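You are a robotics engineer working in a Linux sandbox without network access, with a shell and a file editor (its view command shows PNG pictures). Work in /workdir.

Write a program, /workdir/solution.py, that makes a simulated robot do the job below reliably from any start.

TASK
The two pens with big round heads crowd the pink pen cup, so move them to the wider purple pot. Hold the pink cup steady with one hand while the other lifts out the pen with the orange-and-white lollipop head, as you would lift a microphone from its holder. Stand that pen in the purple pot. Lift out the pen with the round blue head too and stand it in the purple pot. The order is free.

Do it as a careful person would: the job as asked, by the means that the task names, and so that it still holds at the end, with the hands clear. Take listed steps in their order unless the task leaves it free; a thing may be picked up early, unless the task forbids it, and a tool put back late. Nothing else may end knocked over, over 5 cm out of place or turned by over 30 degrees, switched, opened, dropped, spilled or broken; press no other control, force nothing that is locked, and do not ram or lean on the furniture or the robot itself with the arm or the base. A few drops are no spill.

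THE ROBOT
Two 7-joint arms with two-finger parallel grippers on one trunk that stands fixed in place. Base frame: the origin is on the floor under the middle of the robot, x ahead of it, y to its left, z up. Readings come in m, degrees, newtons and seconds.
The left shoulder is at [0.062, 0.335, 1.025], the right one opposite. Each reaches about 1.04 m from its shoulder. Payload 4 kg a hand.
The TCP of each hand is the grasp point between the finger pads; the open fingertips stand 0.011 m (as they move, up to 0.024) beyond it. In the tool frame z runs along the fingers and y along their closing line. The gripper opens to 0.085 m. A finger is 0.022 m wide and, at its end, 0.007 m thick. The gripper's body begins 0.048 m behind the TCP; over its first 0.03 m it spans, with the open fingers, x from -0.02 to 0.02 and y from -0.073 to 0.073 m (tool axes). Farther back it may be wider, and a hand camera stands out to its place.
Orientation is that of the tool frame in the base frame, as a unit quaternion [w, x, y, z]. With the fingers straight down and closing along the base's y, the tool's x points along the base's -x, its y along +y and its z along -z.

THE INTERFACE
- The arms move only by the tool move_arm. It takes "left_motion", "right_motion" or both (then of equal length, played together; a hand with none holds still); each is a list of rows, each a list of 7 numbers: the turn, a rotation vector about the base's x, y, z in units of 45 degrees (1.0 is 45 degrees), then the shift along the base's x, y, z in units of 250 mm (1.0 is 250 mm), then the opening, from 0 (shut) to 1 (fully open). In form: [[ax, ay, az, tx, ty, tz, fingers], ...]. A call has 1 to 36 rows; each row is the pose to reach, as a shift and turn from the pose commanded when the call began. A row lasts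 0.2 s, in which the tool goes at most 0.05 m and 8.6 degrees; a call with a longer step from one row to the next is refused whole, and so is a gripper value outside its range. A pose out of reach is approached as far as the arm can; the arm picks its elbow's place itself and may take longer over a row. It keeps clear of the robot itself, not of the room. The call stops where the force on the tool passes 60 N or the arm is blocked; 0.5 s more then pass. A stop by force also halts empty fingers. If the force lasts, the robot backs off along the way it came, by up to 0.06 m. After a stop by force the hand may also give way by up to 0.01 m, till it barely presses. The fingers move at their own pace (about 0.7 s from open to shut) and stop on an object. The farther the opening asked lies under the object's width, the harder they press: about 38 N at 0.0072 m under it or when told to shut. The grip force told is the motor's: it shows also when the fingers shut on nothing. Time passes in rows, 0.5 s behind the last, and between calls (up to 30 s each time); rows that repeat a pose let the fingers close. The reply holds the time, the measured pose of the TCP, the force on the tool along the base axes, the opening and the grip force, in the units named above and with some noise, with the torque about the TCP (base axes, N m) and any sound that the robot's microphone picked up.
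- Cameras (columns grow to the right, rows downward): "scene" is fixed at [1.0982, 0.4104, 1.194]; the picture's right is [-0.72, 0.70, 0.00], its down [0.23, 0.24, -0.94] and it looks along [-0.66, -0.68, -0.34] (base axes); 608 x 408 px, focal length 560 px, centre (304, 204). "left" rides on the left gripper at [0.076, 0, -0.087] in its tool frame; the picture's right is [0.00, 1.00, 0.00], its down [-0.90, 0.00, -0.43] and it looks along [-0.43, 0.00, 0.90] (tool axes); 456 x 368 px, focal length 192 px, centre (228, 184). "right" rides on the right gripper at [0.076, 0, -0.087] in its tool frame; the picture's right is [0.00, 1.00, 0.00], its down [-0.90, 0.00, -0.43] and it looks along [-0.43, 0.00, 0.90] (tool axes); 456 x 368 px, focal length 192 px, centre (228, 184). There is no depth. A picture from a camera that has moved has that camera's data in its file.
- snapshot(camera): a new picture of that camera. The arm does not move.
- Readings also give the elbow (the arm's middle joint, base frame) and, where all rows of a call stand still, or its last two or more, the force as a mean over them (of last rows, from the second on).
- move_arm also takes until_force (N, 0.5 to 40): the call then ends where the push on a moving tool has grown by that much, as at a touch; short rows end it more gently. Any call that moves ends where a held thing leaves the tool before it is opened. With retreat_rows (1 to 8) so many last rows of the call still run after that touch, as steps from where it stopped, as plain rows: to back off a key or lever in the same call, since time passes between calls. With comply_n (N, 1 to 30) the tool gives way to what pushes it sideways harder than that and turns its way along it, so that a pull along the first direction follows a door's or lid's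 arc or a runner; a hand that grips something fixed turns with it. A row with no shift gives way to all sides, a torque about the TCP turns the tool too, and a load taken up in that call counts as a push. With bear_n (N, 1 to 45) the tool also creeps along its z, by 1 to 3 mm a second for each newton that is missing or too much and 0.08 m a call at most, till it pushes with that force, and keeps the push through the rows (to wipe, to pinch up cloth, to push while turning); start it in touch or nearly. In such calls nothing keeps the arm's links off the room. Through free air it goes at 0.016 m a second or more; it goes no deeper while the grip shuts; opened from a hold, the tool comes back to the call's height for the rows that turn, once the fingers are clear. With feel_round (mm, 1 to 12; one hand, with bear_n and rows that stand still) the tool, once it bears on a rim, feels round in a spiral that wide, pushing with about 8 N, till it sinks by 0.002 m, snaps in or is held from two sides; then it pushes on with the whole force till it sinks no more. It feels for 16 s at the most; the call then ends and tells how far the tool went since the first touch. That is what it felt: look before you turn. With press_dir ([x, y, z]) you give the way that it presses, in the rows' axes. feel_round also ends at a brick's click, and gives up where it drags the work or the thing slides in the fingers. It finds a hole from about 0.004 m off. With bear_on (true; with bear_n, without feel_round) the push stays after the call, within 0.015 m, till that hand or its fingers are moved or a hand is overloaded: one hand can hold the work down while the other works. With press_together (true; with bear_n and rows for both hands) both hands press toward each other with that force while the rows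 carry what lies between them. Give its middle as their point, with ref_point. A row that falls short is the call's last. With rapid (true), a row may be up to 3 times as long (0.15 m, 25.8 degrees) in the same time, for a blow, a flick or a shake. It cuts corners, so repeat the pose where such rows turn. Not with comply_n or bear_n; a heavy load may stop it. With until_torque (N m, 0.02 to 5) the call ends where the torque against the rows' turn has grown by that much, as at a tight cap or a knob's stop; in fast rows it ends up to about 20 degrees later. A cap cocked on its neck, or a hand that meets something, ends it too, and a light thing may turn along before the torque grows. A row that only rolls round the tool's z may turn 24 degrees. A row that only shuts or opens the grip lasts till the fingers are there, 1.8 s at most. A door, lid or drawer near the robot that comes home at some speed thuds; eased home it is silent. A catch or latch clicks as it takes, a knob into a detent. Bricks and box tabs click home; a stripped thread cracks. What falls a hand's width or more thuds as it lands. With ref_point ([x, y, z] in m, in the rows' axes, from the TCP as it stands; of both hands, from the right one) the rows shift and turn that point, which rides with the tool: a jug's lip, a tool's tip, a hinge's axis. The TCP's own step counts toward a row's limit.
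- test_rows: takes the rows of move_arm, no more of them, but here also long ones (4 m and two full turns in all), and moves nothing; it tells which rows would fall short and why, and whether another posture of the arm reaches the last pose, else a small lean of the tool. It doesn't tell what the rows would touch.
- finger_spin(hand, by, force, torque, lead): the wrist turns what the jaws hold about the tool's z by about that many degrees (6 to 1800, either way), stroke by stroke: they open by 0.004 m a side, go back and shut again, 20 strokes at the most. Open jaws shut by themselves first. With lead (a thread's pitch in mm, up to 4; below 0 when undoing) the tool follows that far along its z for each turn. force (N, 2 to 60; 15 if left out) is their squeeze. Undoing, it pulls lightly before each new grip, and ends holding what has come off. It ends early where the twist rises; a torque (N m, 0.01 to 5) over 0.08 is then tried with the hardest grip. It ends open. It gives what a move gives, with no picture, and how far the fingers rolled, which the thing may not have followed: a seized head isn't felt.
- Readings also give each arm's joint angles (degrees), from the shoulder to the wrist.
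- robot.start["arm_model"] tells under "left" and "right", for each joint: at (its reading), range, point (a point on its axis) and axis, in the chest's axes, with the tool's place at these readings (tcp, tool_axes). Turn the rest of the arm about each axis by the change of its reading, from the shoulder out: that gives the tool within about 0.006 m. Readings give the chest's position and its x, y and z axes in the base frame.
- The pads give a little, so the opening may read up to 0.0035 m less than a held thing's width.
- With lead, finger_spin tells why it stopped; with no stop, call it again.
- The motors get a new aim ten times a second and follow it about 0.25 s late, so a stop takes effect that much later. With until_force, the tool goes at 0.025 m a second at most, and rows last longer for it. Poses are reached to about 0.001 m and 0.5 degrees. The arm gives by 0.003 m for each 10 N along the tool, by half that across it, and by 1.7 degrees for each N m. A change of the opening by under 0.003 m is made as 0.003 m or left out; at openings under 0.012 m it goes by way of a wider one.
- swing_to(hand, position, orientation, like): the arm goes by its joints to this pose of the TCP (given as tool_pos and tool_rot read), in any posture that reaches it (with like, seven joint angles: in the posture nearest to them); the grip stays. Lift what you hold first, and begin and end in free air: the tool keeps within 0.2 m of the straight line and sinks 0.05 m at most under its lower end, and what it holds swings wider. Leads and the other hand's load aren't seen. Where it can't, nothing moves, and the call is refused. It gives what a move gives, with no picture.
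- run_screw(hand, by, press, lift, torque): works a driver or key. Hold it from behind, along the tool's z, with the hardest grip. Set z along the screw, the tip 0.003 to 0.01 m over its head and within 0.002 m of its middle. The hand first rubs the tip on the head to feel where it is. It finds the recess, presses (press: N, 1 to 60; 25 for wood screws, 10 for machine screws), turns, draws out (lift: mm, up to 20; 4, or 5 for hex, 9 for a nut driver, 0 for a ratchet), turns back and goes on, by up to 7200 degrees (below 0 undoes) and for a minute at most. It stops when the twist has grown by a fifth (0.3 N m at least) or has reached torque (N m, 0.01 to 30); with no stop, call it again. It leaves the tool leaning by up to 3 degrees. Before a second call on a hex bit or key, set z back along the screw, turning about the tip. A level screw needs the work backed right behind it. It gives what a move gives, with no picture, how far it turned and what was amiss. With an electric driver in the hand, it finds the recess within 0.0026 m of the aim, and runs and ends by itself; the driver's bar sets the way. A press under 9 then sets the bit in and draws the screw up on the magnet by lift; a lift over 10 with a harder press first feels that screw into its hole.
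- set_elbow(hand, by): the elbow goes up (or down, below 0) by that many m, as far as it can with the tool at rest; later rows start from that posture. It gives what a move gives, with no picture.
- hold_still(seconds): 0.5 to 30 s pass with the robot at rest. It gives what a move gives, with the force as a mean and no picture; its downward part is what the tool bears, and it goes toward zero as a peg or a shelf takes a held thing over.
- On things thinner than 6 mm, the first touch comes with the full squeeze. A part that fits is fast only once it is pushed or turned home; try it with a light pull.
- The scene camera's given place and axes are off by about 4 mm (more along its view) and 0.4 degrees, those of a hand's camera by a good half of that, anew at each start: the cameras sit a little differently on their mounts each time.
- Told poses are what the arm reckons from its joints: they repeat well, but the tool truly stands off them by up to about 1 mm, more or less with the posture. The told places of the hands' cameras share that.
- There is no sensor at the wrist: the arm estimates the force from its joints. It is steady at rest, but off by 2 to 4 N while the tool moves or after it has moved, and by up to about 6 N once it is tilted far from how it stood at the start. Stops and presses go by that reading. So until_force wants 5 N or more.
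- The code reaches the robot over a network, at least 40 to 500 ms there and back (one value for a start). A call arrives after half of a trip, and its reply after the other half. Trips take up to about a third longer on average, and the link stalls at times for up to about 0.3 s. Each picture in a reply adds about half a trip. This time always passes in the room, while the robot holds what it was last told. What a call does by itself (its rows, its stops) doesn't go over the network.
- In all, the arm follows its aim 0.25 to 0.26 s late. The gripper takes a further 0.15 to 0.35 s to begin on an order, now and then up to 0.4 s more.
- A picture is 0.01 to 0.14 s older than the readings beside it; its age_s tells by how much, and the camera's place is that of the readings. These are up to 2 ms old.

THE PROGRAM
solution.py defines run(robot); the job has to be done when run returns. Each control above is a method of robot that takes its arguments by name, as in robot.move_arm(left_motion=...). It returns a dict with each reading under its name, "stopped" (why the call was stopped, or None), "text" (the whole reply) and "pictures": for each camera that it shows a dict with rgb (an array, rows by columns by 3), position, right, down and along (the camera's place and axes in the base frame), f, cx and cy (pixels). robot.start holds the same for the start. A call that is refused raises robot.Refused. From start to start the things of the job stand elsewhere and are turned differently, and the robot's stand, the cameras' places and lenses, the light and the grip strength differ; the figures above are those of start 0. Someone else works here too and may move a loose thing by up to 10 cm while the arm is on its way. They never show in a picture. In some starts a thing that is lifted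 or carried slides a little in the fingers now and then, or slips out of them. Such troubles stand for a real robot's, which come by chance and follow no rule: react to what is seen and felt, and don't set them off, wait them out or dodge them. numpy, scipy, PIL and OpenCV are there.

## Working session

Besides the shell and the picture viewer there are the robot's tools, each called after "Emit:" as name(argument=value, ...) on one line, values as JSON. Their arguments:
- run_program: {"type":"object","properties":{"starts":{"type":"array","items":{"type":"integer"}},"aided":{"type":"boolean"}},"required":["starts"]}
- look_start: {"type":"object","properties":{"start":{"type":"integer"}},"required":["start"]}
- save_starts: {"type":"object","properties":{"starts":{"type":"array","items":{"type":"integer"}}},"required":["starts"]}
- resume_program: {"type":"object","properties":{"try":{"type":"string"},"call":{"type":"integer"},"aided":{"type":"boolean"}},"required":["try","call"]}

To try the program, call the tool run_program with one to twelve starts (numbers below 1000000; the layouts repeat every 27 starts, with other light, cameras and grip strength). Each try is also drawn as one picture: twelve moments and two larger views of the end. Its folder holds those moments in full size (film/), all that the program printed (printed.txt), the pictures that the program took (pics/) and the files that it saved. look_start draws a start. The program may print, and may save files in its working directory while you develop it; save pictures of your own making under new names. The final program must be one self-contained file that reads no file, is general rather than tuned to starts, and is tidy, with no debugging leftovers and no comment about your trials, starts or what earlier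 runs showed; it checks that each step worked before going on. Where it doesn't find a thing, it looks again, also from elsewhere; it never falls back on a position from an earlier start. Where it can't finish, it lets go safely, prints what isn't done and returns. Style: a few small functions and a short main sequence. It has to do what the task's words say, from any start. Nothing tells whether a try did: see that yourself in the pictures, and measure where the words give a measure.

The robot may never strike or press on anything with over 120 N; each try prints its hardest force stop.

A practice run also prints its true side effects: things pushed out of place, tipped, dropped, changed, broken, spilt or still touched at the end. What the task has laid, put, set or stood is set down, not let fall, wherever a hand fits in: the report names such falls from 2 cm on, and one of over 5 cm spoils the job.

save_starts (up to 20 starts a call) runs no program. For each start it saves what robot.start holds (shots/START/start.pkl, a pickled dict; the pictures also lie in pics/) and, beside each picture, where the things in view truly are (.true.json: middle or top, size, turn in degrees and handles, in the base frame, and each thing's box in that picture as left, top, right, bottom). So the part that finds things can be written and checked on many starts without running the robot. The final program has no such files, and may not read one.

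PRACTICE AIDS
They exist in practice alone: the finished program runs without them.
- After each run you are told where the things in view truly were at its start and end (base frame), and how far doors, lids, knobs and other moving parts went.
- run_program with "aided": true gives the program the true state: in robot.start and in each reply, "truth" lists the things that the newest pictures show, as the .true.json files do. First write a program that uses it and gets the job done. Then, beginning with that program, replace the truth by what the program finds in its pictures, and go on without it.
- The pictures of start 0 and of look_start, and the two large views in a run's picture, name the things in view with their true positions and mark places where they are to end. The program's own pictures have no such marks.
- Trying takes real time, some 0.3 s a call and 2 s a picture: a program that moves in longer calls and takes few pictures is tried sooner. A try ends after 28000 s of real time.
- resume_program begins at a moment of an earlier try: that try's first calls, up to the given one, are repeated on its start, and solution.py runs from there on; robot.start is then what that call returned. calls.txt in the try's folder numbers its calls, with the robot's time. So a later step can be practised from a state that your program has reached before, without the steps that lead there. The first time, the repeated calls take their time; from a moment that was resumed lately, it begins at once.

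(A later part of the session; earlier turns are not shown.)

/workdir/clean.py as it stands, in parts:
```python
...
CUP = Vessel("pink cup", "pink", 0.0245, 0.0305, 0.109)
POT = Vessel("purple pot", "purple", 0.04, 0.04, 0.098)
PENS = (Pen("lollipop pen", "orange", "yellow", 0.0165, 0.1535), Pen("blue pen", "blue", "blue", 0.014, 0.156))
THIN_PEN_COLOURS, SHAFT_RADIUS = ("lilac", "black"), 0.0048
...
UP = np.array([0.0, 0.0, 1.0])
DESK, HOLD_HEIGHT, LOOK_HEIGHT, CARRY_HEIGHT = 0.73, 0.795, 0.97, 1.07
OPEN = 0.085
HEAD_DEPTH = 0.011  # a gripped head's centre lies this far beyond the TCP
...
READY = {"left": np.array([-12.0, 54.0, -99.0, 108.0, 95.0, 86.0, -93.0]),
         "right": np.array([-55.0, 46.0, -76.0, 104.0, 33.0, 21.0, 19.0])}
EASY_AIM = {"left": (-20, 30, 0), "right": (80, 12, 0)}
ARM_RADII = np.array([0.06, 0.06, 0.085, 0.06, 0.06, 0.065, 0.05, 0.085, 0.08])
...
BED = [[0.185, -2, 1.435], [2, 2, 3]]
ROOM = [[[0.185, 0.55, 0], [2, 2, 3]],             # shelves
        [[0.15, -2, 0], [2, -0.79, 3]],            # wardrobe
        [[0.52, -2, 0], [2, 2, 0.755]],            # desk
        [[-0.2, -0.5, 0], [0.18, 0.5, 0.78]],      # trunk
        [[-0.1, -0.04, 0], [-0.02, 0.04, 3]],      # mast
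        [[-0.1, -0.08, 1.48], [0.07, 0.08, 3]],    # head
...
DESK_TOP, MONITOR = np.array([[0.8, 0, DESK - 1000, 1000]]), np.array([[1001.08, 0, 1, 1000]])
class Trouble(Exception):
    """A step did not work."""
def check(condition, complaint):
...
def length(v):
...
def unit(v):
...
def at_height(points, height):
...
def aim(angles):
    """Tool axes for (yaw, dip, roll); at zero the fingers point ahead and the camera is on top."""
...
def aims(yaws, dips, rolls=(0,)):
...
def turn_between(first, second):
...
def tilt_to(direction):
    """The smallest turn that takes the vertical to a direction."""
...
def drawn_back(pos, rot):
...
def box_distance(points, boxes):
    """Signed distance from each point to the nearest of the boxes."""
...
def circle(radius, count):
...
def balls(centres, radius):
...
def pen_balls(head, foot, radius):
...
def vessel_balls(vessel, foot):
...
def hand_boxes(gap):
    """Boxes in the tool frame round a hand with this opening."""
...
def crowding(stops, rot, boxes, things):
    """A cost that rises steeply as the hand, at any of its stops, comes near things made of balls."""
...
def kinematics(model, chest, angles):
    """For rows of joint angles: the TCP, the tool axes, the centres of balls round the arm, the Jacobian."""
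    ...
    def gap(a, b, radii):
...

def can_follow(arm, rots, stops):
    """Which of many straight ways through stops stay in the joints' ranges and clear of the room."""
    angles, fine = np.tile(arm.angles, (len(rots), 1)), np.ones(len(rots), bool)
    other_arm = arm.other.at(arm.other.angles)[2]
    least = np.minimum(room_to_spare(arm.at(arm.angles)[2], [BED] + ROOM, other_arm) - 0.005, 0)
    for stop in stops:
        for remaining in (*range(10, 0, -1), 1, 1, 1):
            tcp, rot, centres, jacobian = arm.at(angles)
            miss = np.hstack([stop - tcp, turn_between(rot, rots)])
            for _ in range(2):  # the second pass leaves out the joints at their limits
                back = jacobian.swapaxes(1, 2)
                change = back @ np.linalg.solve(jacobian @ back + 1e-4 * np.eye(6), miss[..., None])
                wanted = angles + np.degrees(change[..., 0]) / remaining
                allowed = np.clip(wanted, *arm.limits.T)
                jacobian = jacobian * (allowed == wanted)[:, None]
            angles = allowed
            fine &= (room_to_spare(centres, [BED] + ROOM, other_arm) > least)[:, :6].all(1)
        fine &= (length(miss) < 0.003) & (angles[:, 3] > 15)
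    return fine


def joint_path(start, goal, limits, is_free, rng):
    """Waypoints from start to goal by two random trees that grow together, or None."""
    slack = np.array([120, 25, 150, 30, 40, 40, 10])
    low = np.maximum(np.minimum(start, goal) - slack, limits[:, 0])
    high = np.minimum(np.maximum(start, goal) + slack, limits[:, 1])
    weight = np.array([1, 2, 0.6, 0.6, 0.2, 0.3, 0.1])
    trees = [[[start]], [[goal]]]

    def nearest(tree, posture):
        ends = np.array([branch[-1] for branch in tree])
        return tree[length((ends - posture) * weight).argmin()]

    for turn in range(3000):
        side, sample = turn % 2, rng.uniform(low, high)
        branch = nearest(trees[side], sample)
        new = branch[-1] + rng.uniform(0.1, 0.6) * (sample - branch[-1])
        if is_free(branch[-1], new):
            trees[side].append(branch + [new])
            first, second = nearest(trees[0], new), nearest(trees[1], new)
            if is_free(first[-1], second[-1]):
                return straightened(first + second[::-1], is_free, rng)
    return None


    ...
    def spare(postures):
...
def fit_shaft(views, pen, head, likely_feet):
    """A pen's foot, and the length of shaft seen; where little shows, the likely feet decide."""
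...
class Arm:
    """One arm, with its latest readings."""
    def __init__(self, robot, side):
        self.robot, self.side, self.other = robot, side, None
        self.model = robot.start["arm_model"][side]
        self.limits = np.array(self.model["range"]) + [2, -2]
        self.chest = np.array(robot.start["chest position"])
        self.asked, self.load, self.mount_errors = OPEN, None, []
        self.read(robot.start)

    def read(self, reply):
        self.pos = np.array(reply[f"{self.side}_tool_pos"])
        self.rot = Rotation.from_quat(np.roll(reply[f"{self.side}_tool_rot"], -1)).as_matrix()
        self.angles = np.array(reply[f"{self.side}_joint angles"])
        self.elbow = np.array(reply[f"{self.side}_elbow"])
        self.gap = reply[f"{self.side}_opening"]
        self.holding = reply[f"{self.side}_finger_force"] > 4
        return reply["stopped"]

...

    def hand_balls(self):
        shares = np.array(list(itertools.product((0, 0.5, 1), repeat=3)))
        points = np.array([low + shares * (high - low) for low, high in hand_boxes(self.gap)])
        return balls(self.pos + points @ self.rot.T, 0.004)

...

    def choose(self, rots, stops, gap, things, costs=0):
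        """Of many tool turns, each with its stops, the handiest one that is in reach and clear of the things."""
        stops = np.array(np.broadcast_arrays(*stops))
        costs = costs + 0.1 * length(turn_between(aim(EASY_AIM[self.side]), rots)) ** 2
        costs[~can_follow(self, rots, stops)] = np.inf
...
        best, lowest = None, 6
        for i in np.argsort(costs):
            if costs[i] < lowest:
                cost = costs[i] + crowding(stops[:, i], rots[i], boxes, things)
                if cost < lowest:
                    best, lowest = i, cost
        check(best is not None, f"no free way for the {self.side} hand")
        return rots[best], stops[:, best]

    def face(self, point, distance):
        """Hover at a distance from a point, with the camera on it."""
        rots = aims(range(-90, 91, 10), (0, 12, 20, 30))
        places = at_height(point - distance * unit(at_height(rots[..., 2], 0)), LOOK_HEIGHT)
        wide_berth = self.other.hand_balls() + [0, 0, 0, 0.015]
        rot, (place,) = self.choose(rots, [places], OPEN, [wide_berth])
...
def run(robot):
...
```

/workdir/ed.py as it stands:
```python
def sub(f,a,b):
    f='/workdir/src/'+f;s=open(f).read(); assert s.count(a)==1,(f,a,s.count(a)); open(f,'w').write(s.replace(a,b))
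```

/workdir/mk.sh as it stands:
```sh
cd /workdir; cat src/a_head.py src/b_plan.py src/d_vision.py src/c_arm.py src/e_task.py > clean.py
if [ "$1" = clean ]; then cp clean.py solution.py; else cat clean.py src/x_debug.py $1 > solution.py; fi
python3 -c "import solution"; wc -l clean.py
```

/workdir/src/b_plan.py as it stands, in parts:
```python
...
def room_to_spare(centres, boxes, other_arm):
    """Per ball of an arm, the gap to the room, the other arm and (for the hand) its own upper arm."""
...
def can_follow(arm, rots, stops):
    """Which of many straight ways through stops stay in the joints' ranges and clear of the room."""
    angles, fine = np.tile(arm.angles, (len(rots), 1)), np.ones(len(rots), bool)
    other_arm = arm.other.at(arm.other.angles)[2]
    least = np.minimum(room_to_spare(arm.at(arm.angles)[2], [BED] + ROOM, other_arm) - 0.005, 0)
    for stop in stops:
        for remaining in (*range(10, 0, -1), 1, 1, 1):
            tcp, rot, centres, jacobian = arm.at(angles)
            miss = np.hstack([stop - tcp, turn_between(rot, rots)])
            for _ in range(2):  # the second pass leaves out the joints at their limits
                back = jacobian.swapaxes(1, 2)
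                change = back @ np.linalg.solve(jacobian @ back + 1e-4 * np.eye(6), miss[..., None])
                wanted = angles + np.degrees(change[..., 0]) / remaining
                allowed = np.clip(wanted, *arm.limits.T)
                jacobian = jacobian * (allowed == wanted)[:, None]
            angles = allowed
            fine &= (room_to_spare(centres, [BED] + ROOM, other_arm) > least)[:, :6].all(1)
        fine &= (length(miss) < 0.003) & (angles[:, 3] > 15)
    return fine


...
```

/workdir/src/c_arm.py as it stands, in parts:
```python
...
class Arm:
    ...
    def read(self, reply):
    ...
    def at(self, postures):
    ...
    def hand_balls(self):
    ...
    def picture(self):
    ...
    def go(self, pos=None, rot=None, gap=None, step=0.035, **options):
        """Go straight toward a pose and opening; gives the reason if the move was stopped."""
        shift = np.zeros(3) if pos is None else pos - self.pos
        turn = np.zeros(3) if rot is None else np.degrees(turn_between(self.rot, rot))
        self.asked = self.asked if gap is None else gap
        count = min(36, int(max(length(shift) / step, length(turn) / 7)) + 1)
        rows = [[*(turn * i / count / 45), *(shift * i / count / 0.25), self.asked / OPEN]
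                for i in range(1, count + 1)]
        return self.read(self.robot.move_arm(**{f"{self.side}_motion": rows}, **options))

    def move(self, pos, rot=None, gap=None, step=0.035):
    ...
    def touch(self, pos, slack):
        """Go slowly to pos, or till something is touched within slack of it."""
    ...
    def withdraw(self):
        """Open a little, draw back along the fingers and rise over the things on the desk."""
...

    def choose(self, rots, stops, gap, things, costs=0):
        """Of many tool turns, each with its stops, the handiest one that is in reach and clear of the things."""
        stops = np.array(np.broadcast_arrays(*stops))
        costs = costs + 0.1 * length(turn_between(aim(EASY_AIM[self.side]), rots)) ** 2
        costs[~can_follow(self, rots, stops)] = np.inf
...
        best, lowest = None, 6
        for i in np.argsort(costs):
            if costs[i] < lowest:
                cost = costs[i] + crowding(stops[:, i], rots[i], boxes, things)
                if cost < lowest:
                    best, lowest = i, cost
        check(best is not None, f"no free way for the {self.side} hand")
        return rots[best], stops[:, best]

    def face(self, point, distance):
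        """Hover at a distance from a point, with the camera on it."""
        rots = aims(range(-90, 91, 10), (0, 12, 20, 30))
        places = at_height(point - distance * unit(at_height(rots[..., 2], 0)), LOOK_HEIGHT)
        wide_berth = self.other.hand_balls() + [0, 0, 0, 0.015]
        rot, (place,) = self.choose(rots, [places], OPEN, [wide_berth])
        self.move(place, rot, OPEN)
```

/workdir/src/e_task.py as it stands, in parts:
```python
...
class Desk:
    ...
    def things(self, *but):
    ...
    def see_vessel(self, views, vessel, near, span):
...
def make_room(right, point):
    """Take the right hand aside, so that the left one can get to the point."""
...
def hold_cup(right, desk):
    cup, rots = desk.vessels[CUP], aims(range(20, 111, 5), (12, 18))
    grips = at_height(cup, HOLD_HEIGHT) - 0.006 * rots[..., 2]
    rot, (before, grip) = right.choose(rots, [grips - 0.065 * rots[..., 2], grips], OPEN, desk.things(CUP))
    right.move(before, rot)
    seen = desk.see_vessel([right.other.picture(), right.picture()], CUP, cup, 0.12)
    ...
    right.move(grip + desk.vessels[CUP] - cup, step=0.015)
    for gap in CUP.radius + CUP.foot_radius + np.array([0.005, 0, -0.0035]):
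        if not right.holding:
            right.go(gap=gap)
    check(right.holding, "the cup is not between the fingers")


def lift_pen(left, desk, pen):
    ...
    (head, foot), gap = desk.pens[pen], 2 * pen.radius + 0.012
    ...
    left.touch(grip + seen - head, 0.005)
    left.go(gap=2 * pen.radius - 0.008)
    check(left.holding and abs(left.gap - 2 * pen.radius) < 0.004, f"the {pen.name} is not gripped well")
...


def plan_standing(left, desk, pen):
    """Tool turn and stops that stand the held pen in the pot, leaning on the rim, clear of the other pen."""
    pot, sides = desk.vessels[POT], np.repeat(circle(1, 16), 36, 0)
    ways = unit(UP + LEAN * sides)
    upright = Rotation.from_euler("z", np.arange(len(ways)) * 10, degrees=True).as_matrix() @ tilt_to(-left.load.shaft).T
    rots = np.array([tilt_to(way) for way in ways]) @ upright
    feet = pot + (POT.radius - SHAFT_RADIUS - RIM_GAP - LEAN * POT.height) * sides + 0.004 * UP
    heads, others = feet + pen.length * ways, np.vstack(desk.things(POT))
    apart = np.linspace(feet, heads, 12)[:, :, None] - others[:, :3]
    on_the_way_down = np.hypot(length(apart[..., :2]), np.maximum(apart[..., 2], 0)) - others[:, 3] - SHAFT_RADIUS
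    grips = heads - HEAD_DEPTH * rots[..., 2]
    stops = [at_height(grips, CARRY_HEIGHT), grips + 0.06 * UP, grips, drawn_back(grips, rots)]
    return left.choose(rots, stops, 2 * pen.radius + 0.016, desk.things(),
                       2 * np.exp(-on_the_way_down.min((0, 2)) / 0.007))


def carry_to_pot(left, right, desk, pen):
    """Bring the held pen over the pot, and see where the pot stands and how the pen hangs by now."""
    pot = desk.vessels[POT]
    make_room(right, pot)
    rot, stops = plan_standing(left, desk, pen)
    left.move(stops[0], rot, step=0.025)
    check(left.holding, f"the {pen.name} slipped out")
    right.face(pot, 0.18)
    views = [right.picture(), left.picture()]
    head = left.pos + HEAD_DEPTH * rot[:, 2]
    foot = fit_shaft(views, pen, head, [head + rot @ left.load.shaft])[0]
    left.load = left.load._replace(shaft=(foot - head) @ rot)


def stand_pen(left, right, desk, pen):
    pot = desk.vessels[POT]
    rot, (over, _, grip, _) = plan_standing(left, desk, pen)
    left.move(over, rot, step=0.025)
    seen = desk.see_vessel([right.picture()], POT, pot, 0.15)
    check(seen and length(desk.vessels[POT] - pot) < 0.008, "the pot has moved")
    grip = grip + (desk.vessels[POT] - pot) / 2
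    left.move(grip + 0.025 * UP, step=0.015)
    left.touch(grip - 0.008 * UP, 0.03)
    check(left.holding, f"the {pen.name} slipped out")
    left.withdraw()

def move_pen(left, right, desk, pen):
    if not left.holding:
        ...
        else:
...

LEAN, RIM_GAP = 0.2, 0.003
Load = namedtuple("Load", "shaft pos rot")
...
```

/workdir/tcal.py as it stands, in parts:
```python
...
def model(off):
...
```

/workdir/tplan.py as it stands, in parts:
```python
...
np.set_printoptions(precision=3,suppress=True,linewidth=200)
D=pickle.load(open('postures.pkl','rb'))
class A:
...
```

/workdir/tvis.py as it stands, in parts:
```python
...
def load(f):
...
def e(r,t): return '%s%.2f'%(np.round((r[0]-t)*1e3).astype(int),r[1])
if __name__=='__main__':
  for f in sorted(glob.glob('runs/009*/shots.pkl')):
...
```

```bash
cd /workdir && python3 - <<'E'
from ed import sub
sub('b_plan.py','''            fine &= (room_to_spare(centres, [BED] + ROOM, other_arm) > least)[:, :6].all(1)
        fine &= (length(miss) < 0.003) & (angles[:, 3] > 15)
''','''            fine &= (room_to_spare(centres, [BED] + ROOM, other_arm) > least)[:, :6].all(1) & (angles[:, 3] > bend)
        fine &= (length(miss) < 0.003) & (angles[:, 3] > 20)
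''')
sub('b_plan.py','''    for stop in stops:
''','''    bend = min(15, arm.angles[3] - 1)
    for stop in stops:
''')
sub('c_arm.py','''    def choose(self, rots''','''    def ease_elbow(self):
        """With the tool at rest, take the elbow away from furniture that it has come near."""
        shoulder, wrist = self.chest + self.model["point"][1], self.at(self.angles)[2][0, 5]
        swivels = Rotation.from_rotvec(np.outer(np.linspace(-0.6, 0.6, 13), unit(wrist - shoulder)))
        places = shoulder + swivels.apply(self.elbow - shoulder)
        worth = np.minimum(box_distance(places, [BED] + ROOM[:3]), 0.19) - 0.15 * length(places - self.elbow)
        rise = places[worth.argmax(), 2] - self.elbow[2]
        if abs(rise) > 0.03:
            self.read(self.robot.set_elbow(hand=self.side, by=float(rise)))

    def choose(self, rots''')
sub('c_arm.py','''        stops = np.array(np.broadcast_arrays(*stops))
''','''        self.ease_elbow()
        stops = np.array(stops)
''')
sub('c_arm.py','''    def face(self, point, distance):
        """Hover at a distance from a point, with the camera on it."""
        rots = aims(range(-90, 91, 10), (0, 12, 20, 30))
        places = at_height(point - distance * unit(at_height(rots[..., 2], 0)), LOOK_HEIGHT)
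        wide_berth = self.other.hand_balls() + [0, 0, 0, 0.015]
        rot, (place,) = self.choose(rots, [places], OPEN, [wide_berth])
''','''    def face(self, point, distance, from_elsewhere=False):
        """Hover at a distance from a point, with the camera on it."""
        rots = aims(range(-90, 111, 10), (0, 12, 20, 30))
        ways = unit(at_height(rots[..., 2], 0))
        sameness = np.maximum(ways @ unit(at_height(self.rot[:, 2], 0)) - 0.7, 0)
        wide_berth = self.other.hand_balls() + [0, 0, 0, 0.015]
        rot, (place,) = self.choose(rots, [at_height(point - distance * ways, LOOK_HEIGHT)], OPEN, [wide_berth],
                                    2 * sameness * from_elsewhere)
''')
s=open('src/e_task.py').read()
a=s.index('def plan_standing');b=s.index('def move_pen')
s=s[:a]+'''def plan_standing(left, desk, pen):
    """Tool turn and stops that stand the held pen in the pot, a little aslant, clear of the rim and the other pen."""
    leans = np.array([tilt_to(UP + side) for side in circle(LEAN, 12)])
    spins = Rotation.from_rotvec(np.outer(range(0, 360, 10), UP), degrees=True).as_matrix()
    rots = (leans[:, None] @ spins @ tilt_to(-left.load.shaft).T).reshape(-1, 3, 3)
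    rots, spots = rots[rots[:, 0, 2] > 0], np.vstack([np.zeros(3), circle(0.017, 8)])
    rots, feet = np.repeat(rots, len(spots), 0), desk.vessels[POT] + 0.004 * UP + np.tile(spots, (len(rots), 1))
    heads, others, costs = feet - rots @ left.load.shaft, np.vstack(desk.things()), 0
    for points, doubt in zip(np.linspace(feet, heads, 12), np.linspace(0.007, 0.002, 12)):
        apart = points[:, None] - others[:, :3]
        gaps_on_the_way_down = np.hypot(length(apart[..., :2]), np.maximum(apart[..., 2], 0)) - others[:, 3]
        costs = np.maximum(costs, 2 * np.exp((SHAFT_RADIUS - gaps_on_the_way_down.min(1)) / doubt))
    grips = heads - HEAD_DEPTH * rots[..., 2]
    stops = [at_height(grips, CARRY_HEIGHT), grips + 0.06 * UP, grips, drawn_back(grips, rots)]
    return left.choose(rots, stops, 2 * pen.radius + 0.016, desk.things(), costs)


def carry_to_pot(left, right, desk, pen):
    """Bring the held pen over the pot, and see from two sides where the pot stands and how the pen hangs."""
    pot, views = desk.vessels[POT], []
    make_room(right, pot)
    rot, stops = plan_standing(left, desk, pen)
    left.move(stops[0], rot, step=0.025)
    for from_elsewhere in (False, True):
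        right.face(pot, 0.18, from_elsewhere)
        views.append(right.picture())
    head = left.pos + HEAD_DEPTH * left.rot[:, 2]
    foot = fit_shaft(views, pen, head, [head + rot @ left.load.shaft])[0]
    left.load = left.load._replace(shaft=(foot - head) @ left.rot)
    check(desk.see_vessel(views, POT, pot, 0.15) and length(desk.vessels[POT] - pot) < 0.02, "the pot has moved")


def stand_pen(left, right, desk, pen):
    """Lower the pen to the rim, make sure of the pot, go on till the pen stands, and let go."""
    pot = desk.vessels[POT]
    rot, (over, _, grip, _) = plan_standing(left, desk, pen)
    left.move(over, rot, step=0.025)
    left.move(grip + (POT.height + 0.015) * UP, step=0.02)
    seen = desk.see_vessel([right.picture()], POT, pot, 0.15)
    check(seen and length(desk.vessels[POT] - pot) < 0.01, "the pot has moved")
    left.move(grip + 0.025 * UP, step=0.015)
    left.touch(grip - 0.01 * UP, 0.03)
    check(left.holding, f"the {pen.name} slipped out")
    left.withdraw()


'''+s[b:]
open('src/e_task.py','w').write(s)
sub('e_task.py','''    for gap in CUP.radius + CUP.foot_radius + np.array([0.005, 0, -0.0035]):
        if not right.holding:
            right.go(gap=gap)
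''','''    for margin in (0.005, -0.004):
        right.go(gap=CUP.radius + CUP.foot_radius + margin)
''')
sub('e_task.py','gap=2 * pen.radius - 0.008','gap=2 * pen.radius - 0.005')
sub('e_task.py','LEAN, RIM_GAP = 0.2, 0.003','LEAN = 0.25')
sub('c_arm.py','''        return self.read(self.robot.move_arm(**{f"{self.side}_motion": rows}, **options))
''','''        reply = self.robot.move_arm(**{f"{self.side}_motion": rows}, **options)
        self.other.read(reply)
        return self.read(reply)
''')
E
sh mk.sh
```

```text
718 clean.py
```

Emit:
run_program(starts=[1,14,16,9,3], aided=true)

```text
start 1: the program ran to its end; ended at 210 s after 97 calls; force stops 0; side effects: none; picture: runs/015_start1/film.png
truly, at the start (base frame, m): pink pen cup middle [0.8, -0.08, 0.784], turned -90.0 degrees; lollipop pen middle [0.79, -0.093, 0.817], turned -93.0 degrees; pen pot middle [0.914, -0.032, 0.779], turned -39.0 degrees; blue topper pen middle [0.815, -0.091, 0.818], turned -91.0 degrees; bookmark ribbon middle [0.643, -0.413, 0.716]; lilac pen middle [0.784, -0.072, 0.813], turned -90.0 degrees; white pen middle [0.797, -0.063, 0.807], turned -90.0 degrees
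truly, at the end (base frame, m): pink pen cup middle [0.799, -0.08, 0.784], turned -90.0 degrees; lollipop pen middle [0.907, -0.02, 0.804], turned -118.0 degrees; pen pot middle [0.914, -0.032, 0.779], turned -39.0 degrees; blue topper pen middle [0.924, -0.014, 0.808], turned -108.0 degrees; white pen middle [0.797, -0.062, 0.807], turned -87.0 degrees; lilac pen middle [0.783, -0.072, 0.813], turned -90.0 degrees; notebook cover middle [0.833, -0.352, 0.748], turned to -0.0 degrees (shut 0.0, open 182.0); black notebook middle [0.833, -0.353, 0.738], turned -103.0 degrees; monitor middle [1.226, -0.017, 0.886], turned -89.0 degrees; bookmark ribbon middle [0.643, -0.413, 0.716]; monitor cord middle [1.182, -0.165, 0.655]
truly, parts that move: notebook cover turns from 0 (shut) to 182 (open) degrees: -0 at the start, -0 to -0 on the way, -0 at the end; top pink drawer slides from 0 (shut) to 360 (open) mm: 0 at the start, 0 to 0 on the way, 0 at the end; monitor power button slides from 0 (shut) to 2 (open) mm: -0 at the start, -0 to -0 on the way, -0 at the end
END [('loll', 35, [-7, 12, 25]), ('blue', 30, [10, 18, 29])]

start 14: the program ran to its end; ended at 213 s after 107 calls; force stops 0; side effects: none; picture: runs/015_start14/film.png
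truly, at the start (base frame, m): pink pen cup middle [0.7, -0.13, 0.784], turned -90.0 degrees; lollipop pen middle [0.69, -0.143, 0.817], turned -93.0 degrees; pen pot middle [0.588, -0.117, 0.779], turned 76.0 degrees; blue topper pen middle [0.715, -0.141, 0.818], turned -91.0 degrees; bookmark ribbon middle [0.543, -0.463, 0.716]; white pen middle [0.697, -0.113, 0.807], turned -90.0 degrees; lilac pen middle [0.684, -0.122, 0.813], turned -90.0 degrees; notebook cover middle [0.733, -0.402, 0.748], turned to -0.0 degrees (shut 0.0, open 182.0); black notebook middle [0.733, -0.402, 0.738], turned -103.0 degrees; wooden hanger middle [0.673, 0.321, 0.736], turned 158.0 degrees
truly, at the end (base frame, m): pink pen cup middle [0.701, -0.129, 0.784], turned -90.0 degrees; lollipop pen middle [0.574, -0.11, 0.805], turned 23.0 degrees; pen pot middle [0.588, -0.117, 0.779], turned 76.0 degrees; blue topper pen middle [0.601, -0.114, 0.804], turned -111.0 degrees; lilac pen middle [0.684, -0.122, 0.813], turned -94.0 degrees; white pen middle [0.697, -0.111, 0.807], turned -86.0 degrees; notebook cover middle [0.733, -0.402, 0.748], turned to -0.0 degrees (shut 0.0, open 182.0); black notebook middle [0.733, -0.402, 0.738], turned -103.0 degrees; bookmark ribbon middle [0.543, -0.463, 0.716]
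truly, parts that move: notebook cover turns from 0 (shut) to 182 (open) degrees: -0 at the start, -0 to -0 on the way, -0 at the end; lamp shade turns from 0 (shut) to -33 (open) degrees: -0 at the start, -0 to -0 on the way, -0 at the end; monitor power button slides from 0 (shut) to 2 (open) mm: -0 at the start, -0 to -0 on the way, -0 at the end; top pink drawer slides from 0 (shut) to 360 (open) mm: 0 at the start, 0 to 0 on the way, 0 at the end
END [('loll', 35, [-14, 7, 26]), ('blue', 36, [13, 3, 25])]

start 16: the program ran to its end; ended at 255 s after 120 calls; force stops 0; side effects: none; picture: runs/015_start16/film.png
truly, at the start (base frame, m): pink pen cup middle [0.8, -0.08, 0.784], turned -90.0 degrees; lollipop pen middle [0.79, -0.093, 0.817], turned -93.0 degrees; pen pot middle [0.99, 0.035, 0.779], turned -139.0 degrees; blue topper pen middle [0.815, -0.091, 0.818], turned -91.0 degrees; lilac pen middle [0.784, -0.072, 0.813], turned -90.0 degrees; bookmark ribbon middle [0.643, -0.413, 0.716]; white pen middle [0.797, -0.063, 0.807], turned -90.0 degrees
truly, at the end (base frame, m): pink pen cup middle [0.799, -0.079, 0.784], turned -90.0 degrees; lollipop pen middle [0.987, 0.048, 0.804], turned -138.0 degrees; pen pot middle [0.989, 0.034, 0.779], turned -139.0 degrees; blue topper pen middle [0.966, 0.04, 0.811], turned 6.0 degrees; white pen middle [0.796, -0.061, 0.807], turned -86.0 degrees; monitor middle [1.226, -0.017, 0.886], turned -89.0 degrees; notebook cover middle [0.833, -0.352, 0.748], turned to -0.0 degrees (shut 0.0, open 182.0); black notebook middle [0.833, -0.353, 0.738], turned -103.0 degrees; monitor power button middle [1.192, -0.227, 0.745], slid to -0.0 (shut 0.0, open 0.002); monitor cord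 middle [1.182, -0.165, 0.655]; wooden hanger middle [0.773, 0.371, 0.736], turned 157.0 degrees
truly, parts that move: notebook cover turns from 0 (shut) to 182 (open) degrees: -0 at the start, -0 to -0 on the way, -0 at the end; monitor power button slides from 0 (shut) to 2 (open) mm: -0 at the start, -0 to -0 on the way, -0 at the end; top pink drawer slides from 0 (shut) to 360 (open) mm: 0 at the start, 0 to 0 on the way, 0 at the end
Trouble: the blue pen has moved
END [('loll', 36, [-2, 14, 25]), ('blue', 26, [-23, 6, 32])]

start 9: the program ran to its end; ended at 199 s after 117 calls; force stops 0; side effects: ball pen blue is still touched; picture: runs/015_start9/film.png
truly, at the start (base frame, m): pink pen cup middle [0.7, -0.13, 0.784], turned -90.0 degrees; lollipop pen middle [0.69, -0.143, 0.817], turned -93.0 degrees; pen pot middle [0.616, 0.064, 0.779], turned -154.0 degrees; blue topper pen middle [0.715, -0.141, 0.818], turned -91.0 degrees; bookmark ribbon middle [0.543, -0.463, 0.716]; white pen middle [0.697, -0.113, 0.807], turned -90.0 degrees; lilac pen middle [0.684, -0.122, 0.813], turned -90.0 degrees; wooden hanger middle [0.673, 0.321, 0.736], turned 157.0 degrees; notebook cover middle [0.733, -0.402, 0.748], turned to -0.0 degrees (shut 0.0, open 182.0); black notebook middle [0.733, -0.403, 0.738], turned -103.0 degrees
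truly, at the end (base frame, m): pink pen cup middle [0.699, -0.13, 0.784], turned -89.0 degrees; lollipop pen middle [0.625, 0.053, 0.804], turned -94.0 degrees; pen pot middle [0.616, 0.064, 0.779], turned -154.0 degrees; blue topper pen middle [0.707, -0.136, 0.997], turned -81.0 degrees; notebook cover middle [0.733, -0.402, 0.748], turned to -0.0 degrees (shut 0.0, open 182.0); black notebook middle [0.733, -0.403, 0.738], turned -103.0 degrees; white pen middle [0.697, -0.112, 0.807], turned -86.0 degrees; lilac pen middle [0.683, -0.121, 0.813], turned -93.0 degrees; monitor middle [1.126, -0.067, 0.886], turned -89.0 degrees
truly, parts that move: notebook cover turns from 0 (shut) to 182 (open) degrees: -0 at the start, -0 to -0 on the way, -0 at the end; shoe box lid turns from 0 (shut) to 100 (open) degrees: 31.4 at the start, 31.4 to 31.4 on the way, 31.4 at the end; monitor power button slides from 0 (shut) to 2 (open) mm: -0 at the start, -0 to -0 on the way, -0 at the end; top pink drawer slides from 0 (shut) to 360 (open) mm: 0 at the start, 0 to 0 on the way, 0 at the end
Trouble: the blue pen has moved
Trouble: no free way for the left hand
Trouble: no free way for the left hand
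Trouble: no free way for the left hand
Trouble: no free way for the left hand
Trouble: no free way for the left hand
Not done: the blue pen does not stand in the purple pot.
END [('loll', 35, [9, -11, 25]), ('blue', 22, [91, -200, 218])]

start 3: the program ran to its end; ended at 178 s after 99 calls; force stops 0; side effects: none; picture: runs/015_start3/film.png
truly, at the start (base frame, m): pink pen cup middle [0.8, -0.08, 0.784], turned -90.0 degrees; lollipop pen middle [0.79, -0.093, 0.817], turned -93.0 degrees; pen pot middle [0.808, 0.031, 0.779], turned 56.0 degrees; blue topper pen middle [0.815, -0.091, 0.818], turned -91.0 degrees; white pen middle [0.797, -0.063, 0.807], turned -90.0 degrees; lilac pen middle [0.784, -0.072, 0.813], turned -90.0 degrees; wooden hanger middle [0.773, 0.371, 0.736], turned 157.0 degrees
truly, at the end (base frame, m): pink pen cup middle [0.8, -0.08, 0.784], turned -90.0 degrees; lollipop pen middle [0.82, 0.038, 0.804], turned -14.0 degrees; pen pot middle [0.808, 0.031, 0.779], turned 56.0 degrees; blue topper pen middle [0.8, 0.019, 0.804], turned 69.0 degrees; lilac pen middle [0.784, -0.072, 0.813], turned -91.0 degrees; white pen middle [0.797, -0.063, 0.807], turned -90.0 degrees; notebook cover middle [0.833, -0.352, 0.748], turned to -0.0 degrees (shut 0.0, open 182.0); black notebook middle [0.833, -0.353, 0.738], turned -103.0 degrees; wooden hanger middle [0.773, 0.371, 0.736], turned 157.0 degrees
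truly, parts that move: notebook cover turns from 0 (shut) to 182 (open) degrees: -0 at the start, -0 to -0 on the way, -0 at the end; monitor power button slides from 0 (shut) to 2 (open) mm: -0 at the start, -0 to -0 on the way, -0 at the end
END [('loll', 35, [12, 7, 25]), ('blue', 35, [-8, -12, 25])]
```

```bash
cd /workdir && python3 rel.py 015; for s in 9 16; do grep -E "choose left|fit_ball (blue|black|lilac)|fit_shaft blue" runs/015_start$s/log.txt | cut -c1-120 | tail -n +9; echo; done; tail -4 runs/015_start9/log.txt | cut -c1-150
```

```text
015_start1 
015_start14 
015_start16 
015_start3 
015_start9 
  fit_shaft blue pen v[12, 13] [ 0.706 -0.135  0.734] 0.025 (0.4s)
  fit_ball lilac v[12, 13] [ 0.675 -0.116  0.886] 0.402 (0.1s)
  fit_ball black v[12, 13] [ 0.696 -0.104  0.877] 0.403 (0.1s)
  choose left n486 [-66  46 -24] gaps [28, 118, 72, 19, 24, 20] (1.3s)
  fit_ball blue v[16] [ 0.734 -0.133  0.889] 0.554 (0.0s)
  fit_ball blue v[17, 18] [ 0.735 -0.137  0.879] 0.581 (0.4s)
  fit_shaft blue pen v[17, 18] [ 0.68  -0.135  0.733] 0.034 (0.3s)
  fit_ball lilac v[17, 18] [ 0.675 -0.118  0.888] 0.505 (0.1s)
  fit_ball black v[17, 18] [ 0.695 -0.103  0.876] 0.395 (0.1s)
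  choose left n453 [-63  44 -36] gaps [19, 111, 64, 21, 21, 20] (0.9s)
  fit_ball blue v[21] [ 0.737 -0.138  0.879] 0.660 (0.0s)

  fit_shaft blue pen v[12, 13] [ 0.806 -0.087  0.734] 0.031 (0.3s)
  fit_ball lilac v[12, 13] [ 0.777 -0.071  0.881] 0.386 (0.1s)
  fit_ball black v[12, 13] [ 0.796 -0.054  0.878] 0.367 (0.1s)
  choose left n489 [-63  26 -23] gaps [28, 114, 136, 12, 19, 20] (0.8s)
  fit_ball blue v[16] [ 0.834 -0.08   0.889] 0.580 (0.0s)
  fit_ball blue v[17, 18] [ 0.837 -0.086  0.879] 0.621 (0.4s)
  fit_shaft blue pen v[17, 18] [ 0.778 -0.086  0.735] 0.030 (0.4s)
  fit_ball lilac v[17, 18] [ 0.777 -0.068  0.883] 0.380 (0.1s)
  fit_ball black v[17, 18] [ 0.795 -0.053  0.878] 0.367 (0.1s)
  choose left n453 [-66  22 -36] gaps [21, 96, 120, 12, 11, 29] (0.7s)
  fit_ball blue v[21] [ 0.836 -0.085  0.879] 0.623 (0.0s)
  choose left n1944 [-15  -2 -19] gaps [69, 35, 11, 78, 58, 314] (2.2s)
  fit_shaft blue pen v[22, 23] [0.981 0.022 0.92 ] 0.104 (0.4s)
  choose left n1944 [-25  -1 -17] gaps [82, 35, 12, 97, 76, 4] (2.5s)
  fit_ball blue v[25, 26] [0.939 0.056 0.874] 0.611 (0.4s)
  fit_shaft blue pen v[25, 26] [1.002 0.038 0.732] 0.026 (0.5s)

193.7 move_ l [ 0.731 -0.129  1.07 ] [-63  44 -37] g27.7 f20 F[ 1 -1  1] el[0.42 0.3  1.24] q[  6  60 -68  45  40  53 -16]  
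194.5 move_ r [ 0.686 -0.386  0.97 ] [80 12  0] g85.1 f0 F[ 1  0 -1] el[ 0.34 -0.63  0.93] q[ -44  104 -135   47   54   95   71]  
197.7 move_ l [ 0.731 -0.129  1.07 ] [-63  44 -37] g27.7 f22 F[ 0 -1  1] el[0.42 0.3  1.24] q[  6  60 -68  45  40  53 -16]  
198.5 move_ l [ 0.731 -0.129  1.07 ] [-63  44 -37] g27.7 f21 F[ 1 -1  1] el[0.42 0.3  1.24] q[  6  60 -68  45  40  53 -16]  
```

```bash
cd /workdir && python3 - <<'E'
from ed import sub
s=open('src/b_plan.py').read()
a=s.index('def can_follow');b=s.index('def joint_path')
s=s[:a]+'''def swivels(arm):
    """The arm's posture, and those that it gets to by raising or lowering the elbow with the tool at rest."""
    postures = [arm.angles]
    for sign in (1, -1):
        angles = arm.angles
        for count in range(1, 31):
            both = angles + np.outer([3, -3], np.linalg.svd(arm.at(angles)[3][0])[2][-1])
            heights = sign * arm.at(both)[2][:, 2, 2]
            angles = both[heights.argmax()]
            if np.ptp(heights) < 0.002 or arm.spare(angles) < min(0, arm.spare(arm.angles)):
                break
            if count % 6 == 0:
                postures.append(angles)
    return np.array(postures)


def room_on_the_way(arm, angles, rots, stops):
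    """For many straight ways through stops: the least room that the arm has, or -1 if it falls short."""
    least = np.ones(len(rots))
    for stop in stops:
        for remaining in (*range(12, 0, -1), 1, 1):
            tcp, rot, _, jacobian = arm.at(angles)
            miss = np.hstack([stop - tcp, turn_between(rot, rots)])
            for _ in range(2):  # the second pass leaves out the joints at their limits
                back = jacobian.swapaxes(1, 2)
                change = back @ np.linalg.solve(jacobian @ back + 1e-5 * np.eye(6), miss[..., None])
                wanted = angles + np.degrees(change[..., 0]) / remaining
                allowed = np.clip(wanted, *arm.limits.T)
                jacobian = jacobian * (allowed == wanted)[:, None]
            angles, least = allowed, np.minimum(least, arm.spare(allowed))
        least[length(miss) > 0.003] = -1
    return least


'''+s[b:]
open('src/b_plan.py','w').write(s)
s=open('src/c_arm.py').read()
a=s.index('    def ease_elbow');b=s.index('    def face')
s=s[:a]+'''    def choose(self, rots, stops, gap, things, costs=0):
        """Of many tool turns, each with its stops, the handiest free one; the elbow is set to suit it."""
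        stops, postures = np.array(stops), swivels(self)
        boxes, things = hand_boxes(gap), things + [self.other.hand_balls(), DESK_TOP, MONITOR]
        costs = costs + 0.1 * length(turn_between(aim(EASY_AIM[self.side]), rots)) ** 2
        order = np.argsort(costs)[:900]
        costs[order] += [crowding(stops[:, i], rots[i], boxes, things) for i in order]
        order = sorted(order[costs[order] < 6], key=costs.item)
        for first in range(0, len(order), 30):
            pairs = np.array(list(itertools.product(order[first:first + 30], range(len(postures))))).T
            room = room_on_the_way(self, postures[pairs[1]], rots[pairs[0]], stops[:, pairs[0]])
            rises = self.at(postures)[2][pairs[1], 2, 2] - self.at(self.angles)[2][0, 2, 2]
            best = np.where(room > 0, costs[pairs[0]] - 2 * np.minimum(room, 0.04) + 0.1 * np.abs(rises), 99).argmin()
            if room[best] > 0:
                if pairs[1, best]:
                    self.read(self.robot.set_elbow(hand=self.side, by=float(rises[best])))
                return rots[pairs[0, best]], stops[:, pairs[0, best]]
        raise Trouble(f"no free way for the {self.side} hand")

'''+s[b:]
open('src/c_arm.py','w').write(s)
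sub('c_arm.py','''    def hand_balls(self):''','''    def spare(self, postures):
        """Per posture, the arm's gap to the room and the other arm; it also falls as the elbow straightens."""
        room = room_to_spare(self.at(postures)[2], [BED] + ROOM, self.other.at(self.other.angles)[2])
        return np.minimum(room[:, :6].min(1), (np.atleast_2d(postures)[:, 3] - 17) / 400)

    def hand_balls(self):''')
E
cat > mock.py <<'E'
"""Kinematic stand-in for the robot, with perfect seeing, to count planning failures."""
import pickle,sys,time,importlib.util
import numpy as np
from scipy.spatial.transform import Rotation
exec(open('clean.py').read())
np.set_printoptions(precision=3,suppress=True,linewidth=200)
D=pickle.load(open('postures.pkl','rb'))
def eul(R): return np.round(Rotation.from_matrix(R @ np.array([[0, 0, 1], [0, -1, 0], [1, 0, 0]])).as_euler('ZYX', degrees=True)).astype(int)
class Mock:
    class Refused(Exception): pass
    def __init__(s,d):
        s.d=d;s.q={h:np.array(d[h+'_joint angles']) for h in READY};s.gap={h:OPEN for h in READY};s.f={h:0 for h in READY};s.held=None;s.worst=1;s.n=0;s.ne=0;s.notes=[]
        s.start={**d,**s.reply()}
    def at(s,h,q): return kinematics(s.d['arm_model'][h],np.array(s.d['chest position']),np.atleast_2d(q))
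    def reply(s,stopped=None):
        r={'stopped':stopped}
        for h in READY:
            p,R,B,_=s.at(h,s.q[h]);r.update({h+'_tool_pos':p[0],h+'_tool_rot':np.roll(Rotation.from_matrix(R[0]).as_quat(),1),h+'_joint angles':s.q[h],h+'_elbow':B[0,2],h+'_opening':s.gap[h],h+'_finger_force':s.f[h]})
        return r
    def swing_to(s,hand,position,orientation,like): s.q[hand]=np.array(like);s.carry();return s.reply()
    def set_elbow(s,hand,by):
        s.ne+=1;q=s.q[hand];z0=s.at(hand,q)[2][0,2,2];lim=np.array(s.d['arm_model'][hand]['range'])
        for _ in range(300):
            b=q+np.outer([.5,-.5],np.linalg.svd(s.at(hand,q)[3][0])[2][-1]);z=np.sign(by)*(s.at(hand,b)[2][:,2,2]-z0)
            if z.max()>abs(by) or (np.clip(b[z.argmax()],*lim.T)!=b[z.argmax()]).any(): break
            q=b[z.argmax()]
        s.q[hand]=q;return s.reply()
    def carry(s):
        p,R=[x[0] for x in s.at('left',s.q['left'])[:2]]
        if s.held: W[s.held[0]]=p+s.held[1]@R.T
    def move_arm(s,left_motion=None,right_motion=None,**k):
        s.n+=1;h='left' if left_motion else 'right';q=s.q[h];p0,R0=[x[0] for x in s.at(h,q)[:2]];lim=np.array(s.d['arm_model'][h]['range'])
        o='right' if left_motion else 'left';po,Ro=[x[0] for x in s.at(o,s.q[o])[:2]]
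        sh=np.array(list(itertools.product((0,.5,1),repeat=3)));OH=balls(po+np.array([a+sh*(b-a) for a,b in hand_boxes(s.gap[o])])@Ro.T,0)
        for row in left_motion or right_motion:
            p,R=p0+.25*np.array(row[3:6]),Rotation.from_rotvec(np.array(row[:3])*45,degrees=True).as_matrix()@R0
            for rem in (3,2,1,1):
                P,M,B,J=[x[0] for x in s.at(h,q)];e=np.r_[p-P,turn_between(M,R)]
                for _ in range(2):
                    w=q+np.degrees(J.T@np.linalg.solve(J@J.T+1e-5*np.eye(6),e))/rem;a=np.clip(w,*lim.T);J=J*(a==w)
                q=a
            c=s.d['cup'];cl={'room':(box_distance(B,[[[c[0]-.515,-2,1.438],[2,2,3]],[[c[0]-.515,c[1]+.68,0],[2,2,3]],[[.15,-2,0],[2,c[1]-.82,3]],[[c[0]+.39,-2,0],[2,2,1.04]]])-ARM_RADII*.75).min()}
            T={'hand':OH,**{k.name:pen_balls(*W[k],k.radius) for k in PENS if not(h=='left' and length(W[k][0]-P)<.07 or h=='left' and s.held and s.held[0]==k)},'pot':vessel_balls(POT,W[POT])}
            for k,t in T.items(): cl[k]=(box_distance((t[:,:3]-P)@M,hand_boxes(s.gap[h]))-t[:,3]).min()
            if h=='left' and s.held:
                t=pen_balls(*(P+s.held[1]@M.T),s.held[0].radius);cl['held-hand']=(box_distance((t[:,:3]-po)@Ro,hand_boxes(s.gap[o]))-t[:,3]).min()
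            k=min(cl,key=cl.get)
            if cl[k]<s.worst: s.worst=cl[k];s.what=(h[0],k,sys._getframe(3).f_code.co_name,sys._getframe(4).f_code.co_name)
            if length(e)>.02: break
        s.q[h]=q;g=row[6]*OPEN;s.gap[h],s.f[h]=g,0;s.carry()
        if h=='right' and g<.056: s.gap[h],s.f[h]=.056,30
        if h=='left':
            was=s.held;s.held=None
            for pen in PENS:
                if length(W[pen][0]-P)<.02 and g<2*pen.radius: s.held=(pen,(W[pen]-P)@M);s.gap[h],s.f[h]=2*pen.radius,30
            if was and not s.held:
                hd,ft=W[was[0]]
                if length((ft-W[POT])[:2])<.04:
                    u=unit(at_height(hd-ft,0));f=W[POT]-.035*u+.004*UP;W[was[0]]=np.array([f+was[0].length*unit(UP+.72*u),f])
        return s.reply()
Arm.picture=lambda s:None
W={}
def fit_vessel(v,k,near,span): return W[k].copy(),.6*(np.abs(W[k]-near)[:2].max()<span)
def fit_ball(v,c,r,near,spans):
    p={'lilac':W[CUP]+[-.0233,.012,.158],'black':W[CUP]+[-.0045,.024,.147],**{k.colour:W[k][0] for k in PENS}}[c];return p.copy(),.6*(np.abs(p-near)[:2].max()<spans[0])
def fit_shaft(v,pen,head,l): return W[pen][1].copy(),.05
def trial(st,mode,seed):
    rng=np.random.default_rng(seed);d=D[st];W[CUP],W[POT]=at_height(d['cup'],DESK),at_height(d['pot'],DESK);front=W[CUP][0]-.17
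    def dirn(): a=rng.uniform(0,7);return np.array([np.cos(a),np.sin(a),0])
    if mode=='moved':
        k=(CUP,POT)[rng.integers(2)];o=W[k]
        while True:
            W[k]=o+rng.uniform(.05,.1)*dirn()
            if length(W[CUP]-W[POT])>.085 and front+.045<W[k][0]<front+.5 and W[k][1]>d['cup'][1]-.1: break
    c=W[CUP]
    for pen,h,f in zip(PENS,([-.0211,-.0268,.1556],[.0239,-.0162,.16]),([.003,.003,.005],[.005,-.005,.005])): W[pen]=c+np.array([h,f])
    pen=PENS[rng.integers(2)];u=dirn()
    if mode=='lean': f=c-.019*u+.004*UP;W[pen]=np.array([f+pen.length*unit(UP+.42*u),f])
    if mode=='slid': f=c+[-.02,-.005,.004];W[PENS[1]]=np.array([c+[.036,-.007,.149],f])
    if mode=='desk':
        while True:
            h=W[(CUP,POT)[rng.integers(2)]]+rng.uniform(.06,.2)*dirn()+pen.radius*UP;f=at_height(h+pen.length*dirn(),DESK+.004);P=np.linspace(h,f,20)
            if all(length((P-W[k])[:,:2]).min()>k.radius+.02 for k in(CUP,POT)) and front+.02<h[0]<front+.5: break
        W[pen]=np.array([h,f])
    info=f"cup{W[CUP][:2]} pot{W[POT][:2]}"+(f" {pen.name[:4]} {W[pen][:,:2].ravel()}" if mode in('desk','lean') else '')
    m=Mock(d);out=[];globals()['print']=lambda *a:out.append(' '.join(map(str,a)));t=time.time()
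    try: run(m)
    finally: del globals()['print']
    ok=not any('Not done' in o for o in out)
    if not ok or out or m.worst<.002 or V: print(mode,st,seed,'ok' if ok else 'FAIL','TWIN'*bool(m.q['left'][1]<0),f'n{m.n} e{m.ne} worst {1000*m.worst:.0f} {m.what} {time.time()-t:.0f}s',info,sorted(set(o[:45] for o in out if 'Not done' not in o)),flush=True)
    return ok
if __name__=='__main__':
    V=len(sys.argv)>3;mode=sys.argv[1];L=eval(sys.argv[2]);K=list(D)
    r=[trial(s if s in D else K[s%len(K)],mode,s) for s in L];print(mode,sum(r),'of',len(r))
E
sh mk.sh; export OMP_NUM_THREADS=1; (python3 mock.py slid "[9,14,16]" v & python3 mock.py plain "[0,22,248]" v; wait)
```

```text
728 clean.py
plain 0 0 ok  n58 e7 worst 5 ('l', 'hand', 'lift_pen', 'move_pen') 22s cup[ 0.8  -0.13] pot[0.723 0.018] []
slid 9 9 ok  n58 e8 worst 4 ('l', 'held-hand', 'lift_pen', 'move_pen') 22s cup[ 0.7  -0.13] pot[0.616 0.064] []
slid 14 14 ok  n58 e3 worst 3 ('l', 'held-hand', 'lift_pen', 'move_pen') 23s cup[ 0.7  -0.13] pot[ 0.588 -0.117] []
plain 22 22 FAIL  n81 e9 worst 5 ('l', 'hand', 'lift_pen', 'move_pen') 37s cup[ 0.8  -0.13] pot[1.    0.079] ['Trouble: the right arm fell short']
plain 248 248 ok TWIN n58 e4 worst 8 ('r', 'blue pen', 'move_pen', 'run') 27s cup[ 0.75 -0.03] pot[0.694 0.096] []
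plain 2 of 3
slid 16 16 FAIL TWIN n75 e5 worst 4 ('l', 'held-hand', 'lift_pen', 'move_pen') 43s cup[ 0.8  -0.08] pot[0.99  0.035] ['Trouble: the left arm fell short', 'Trouble: the right arm fell short']
slid 2 of 3
```

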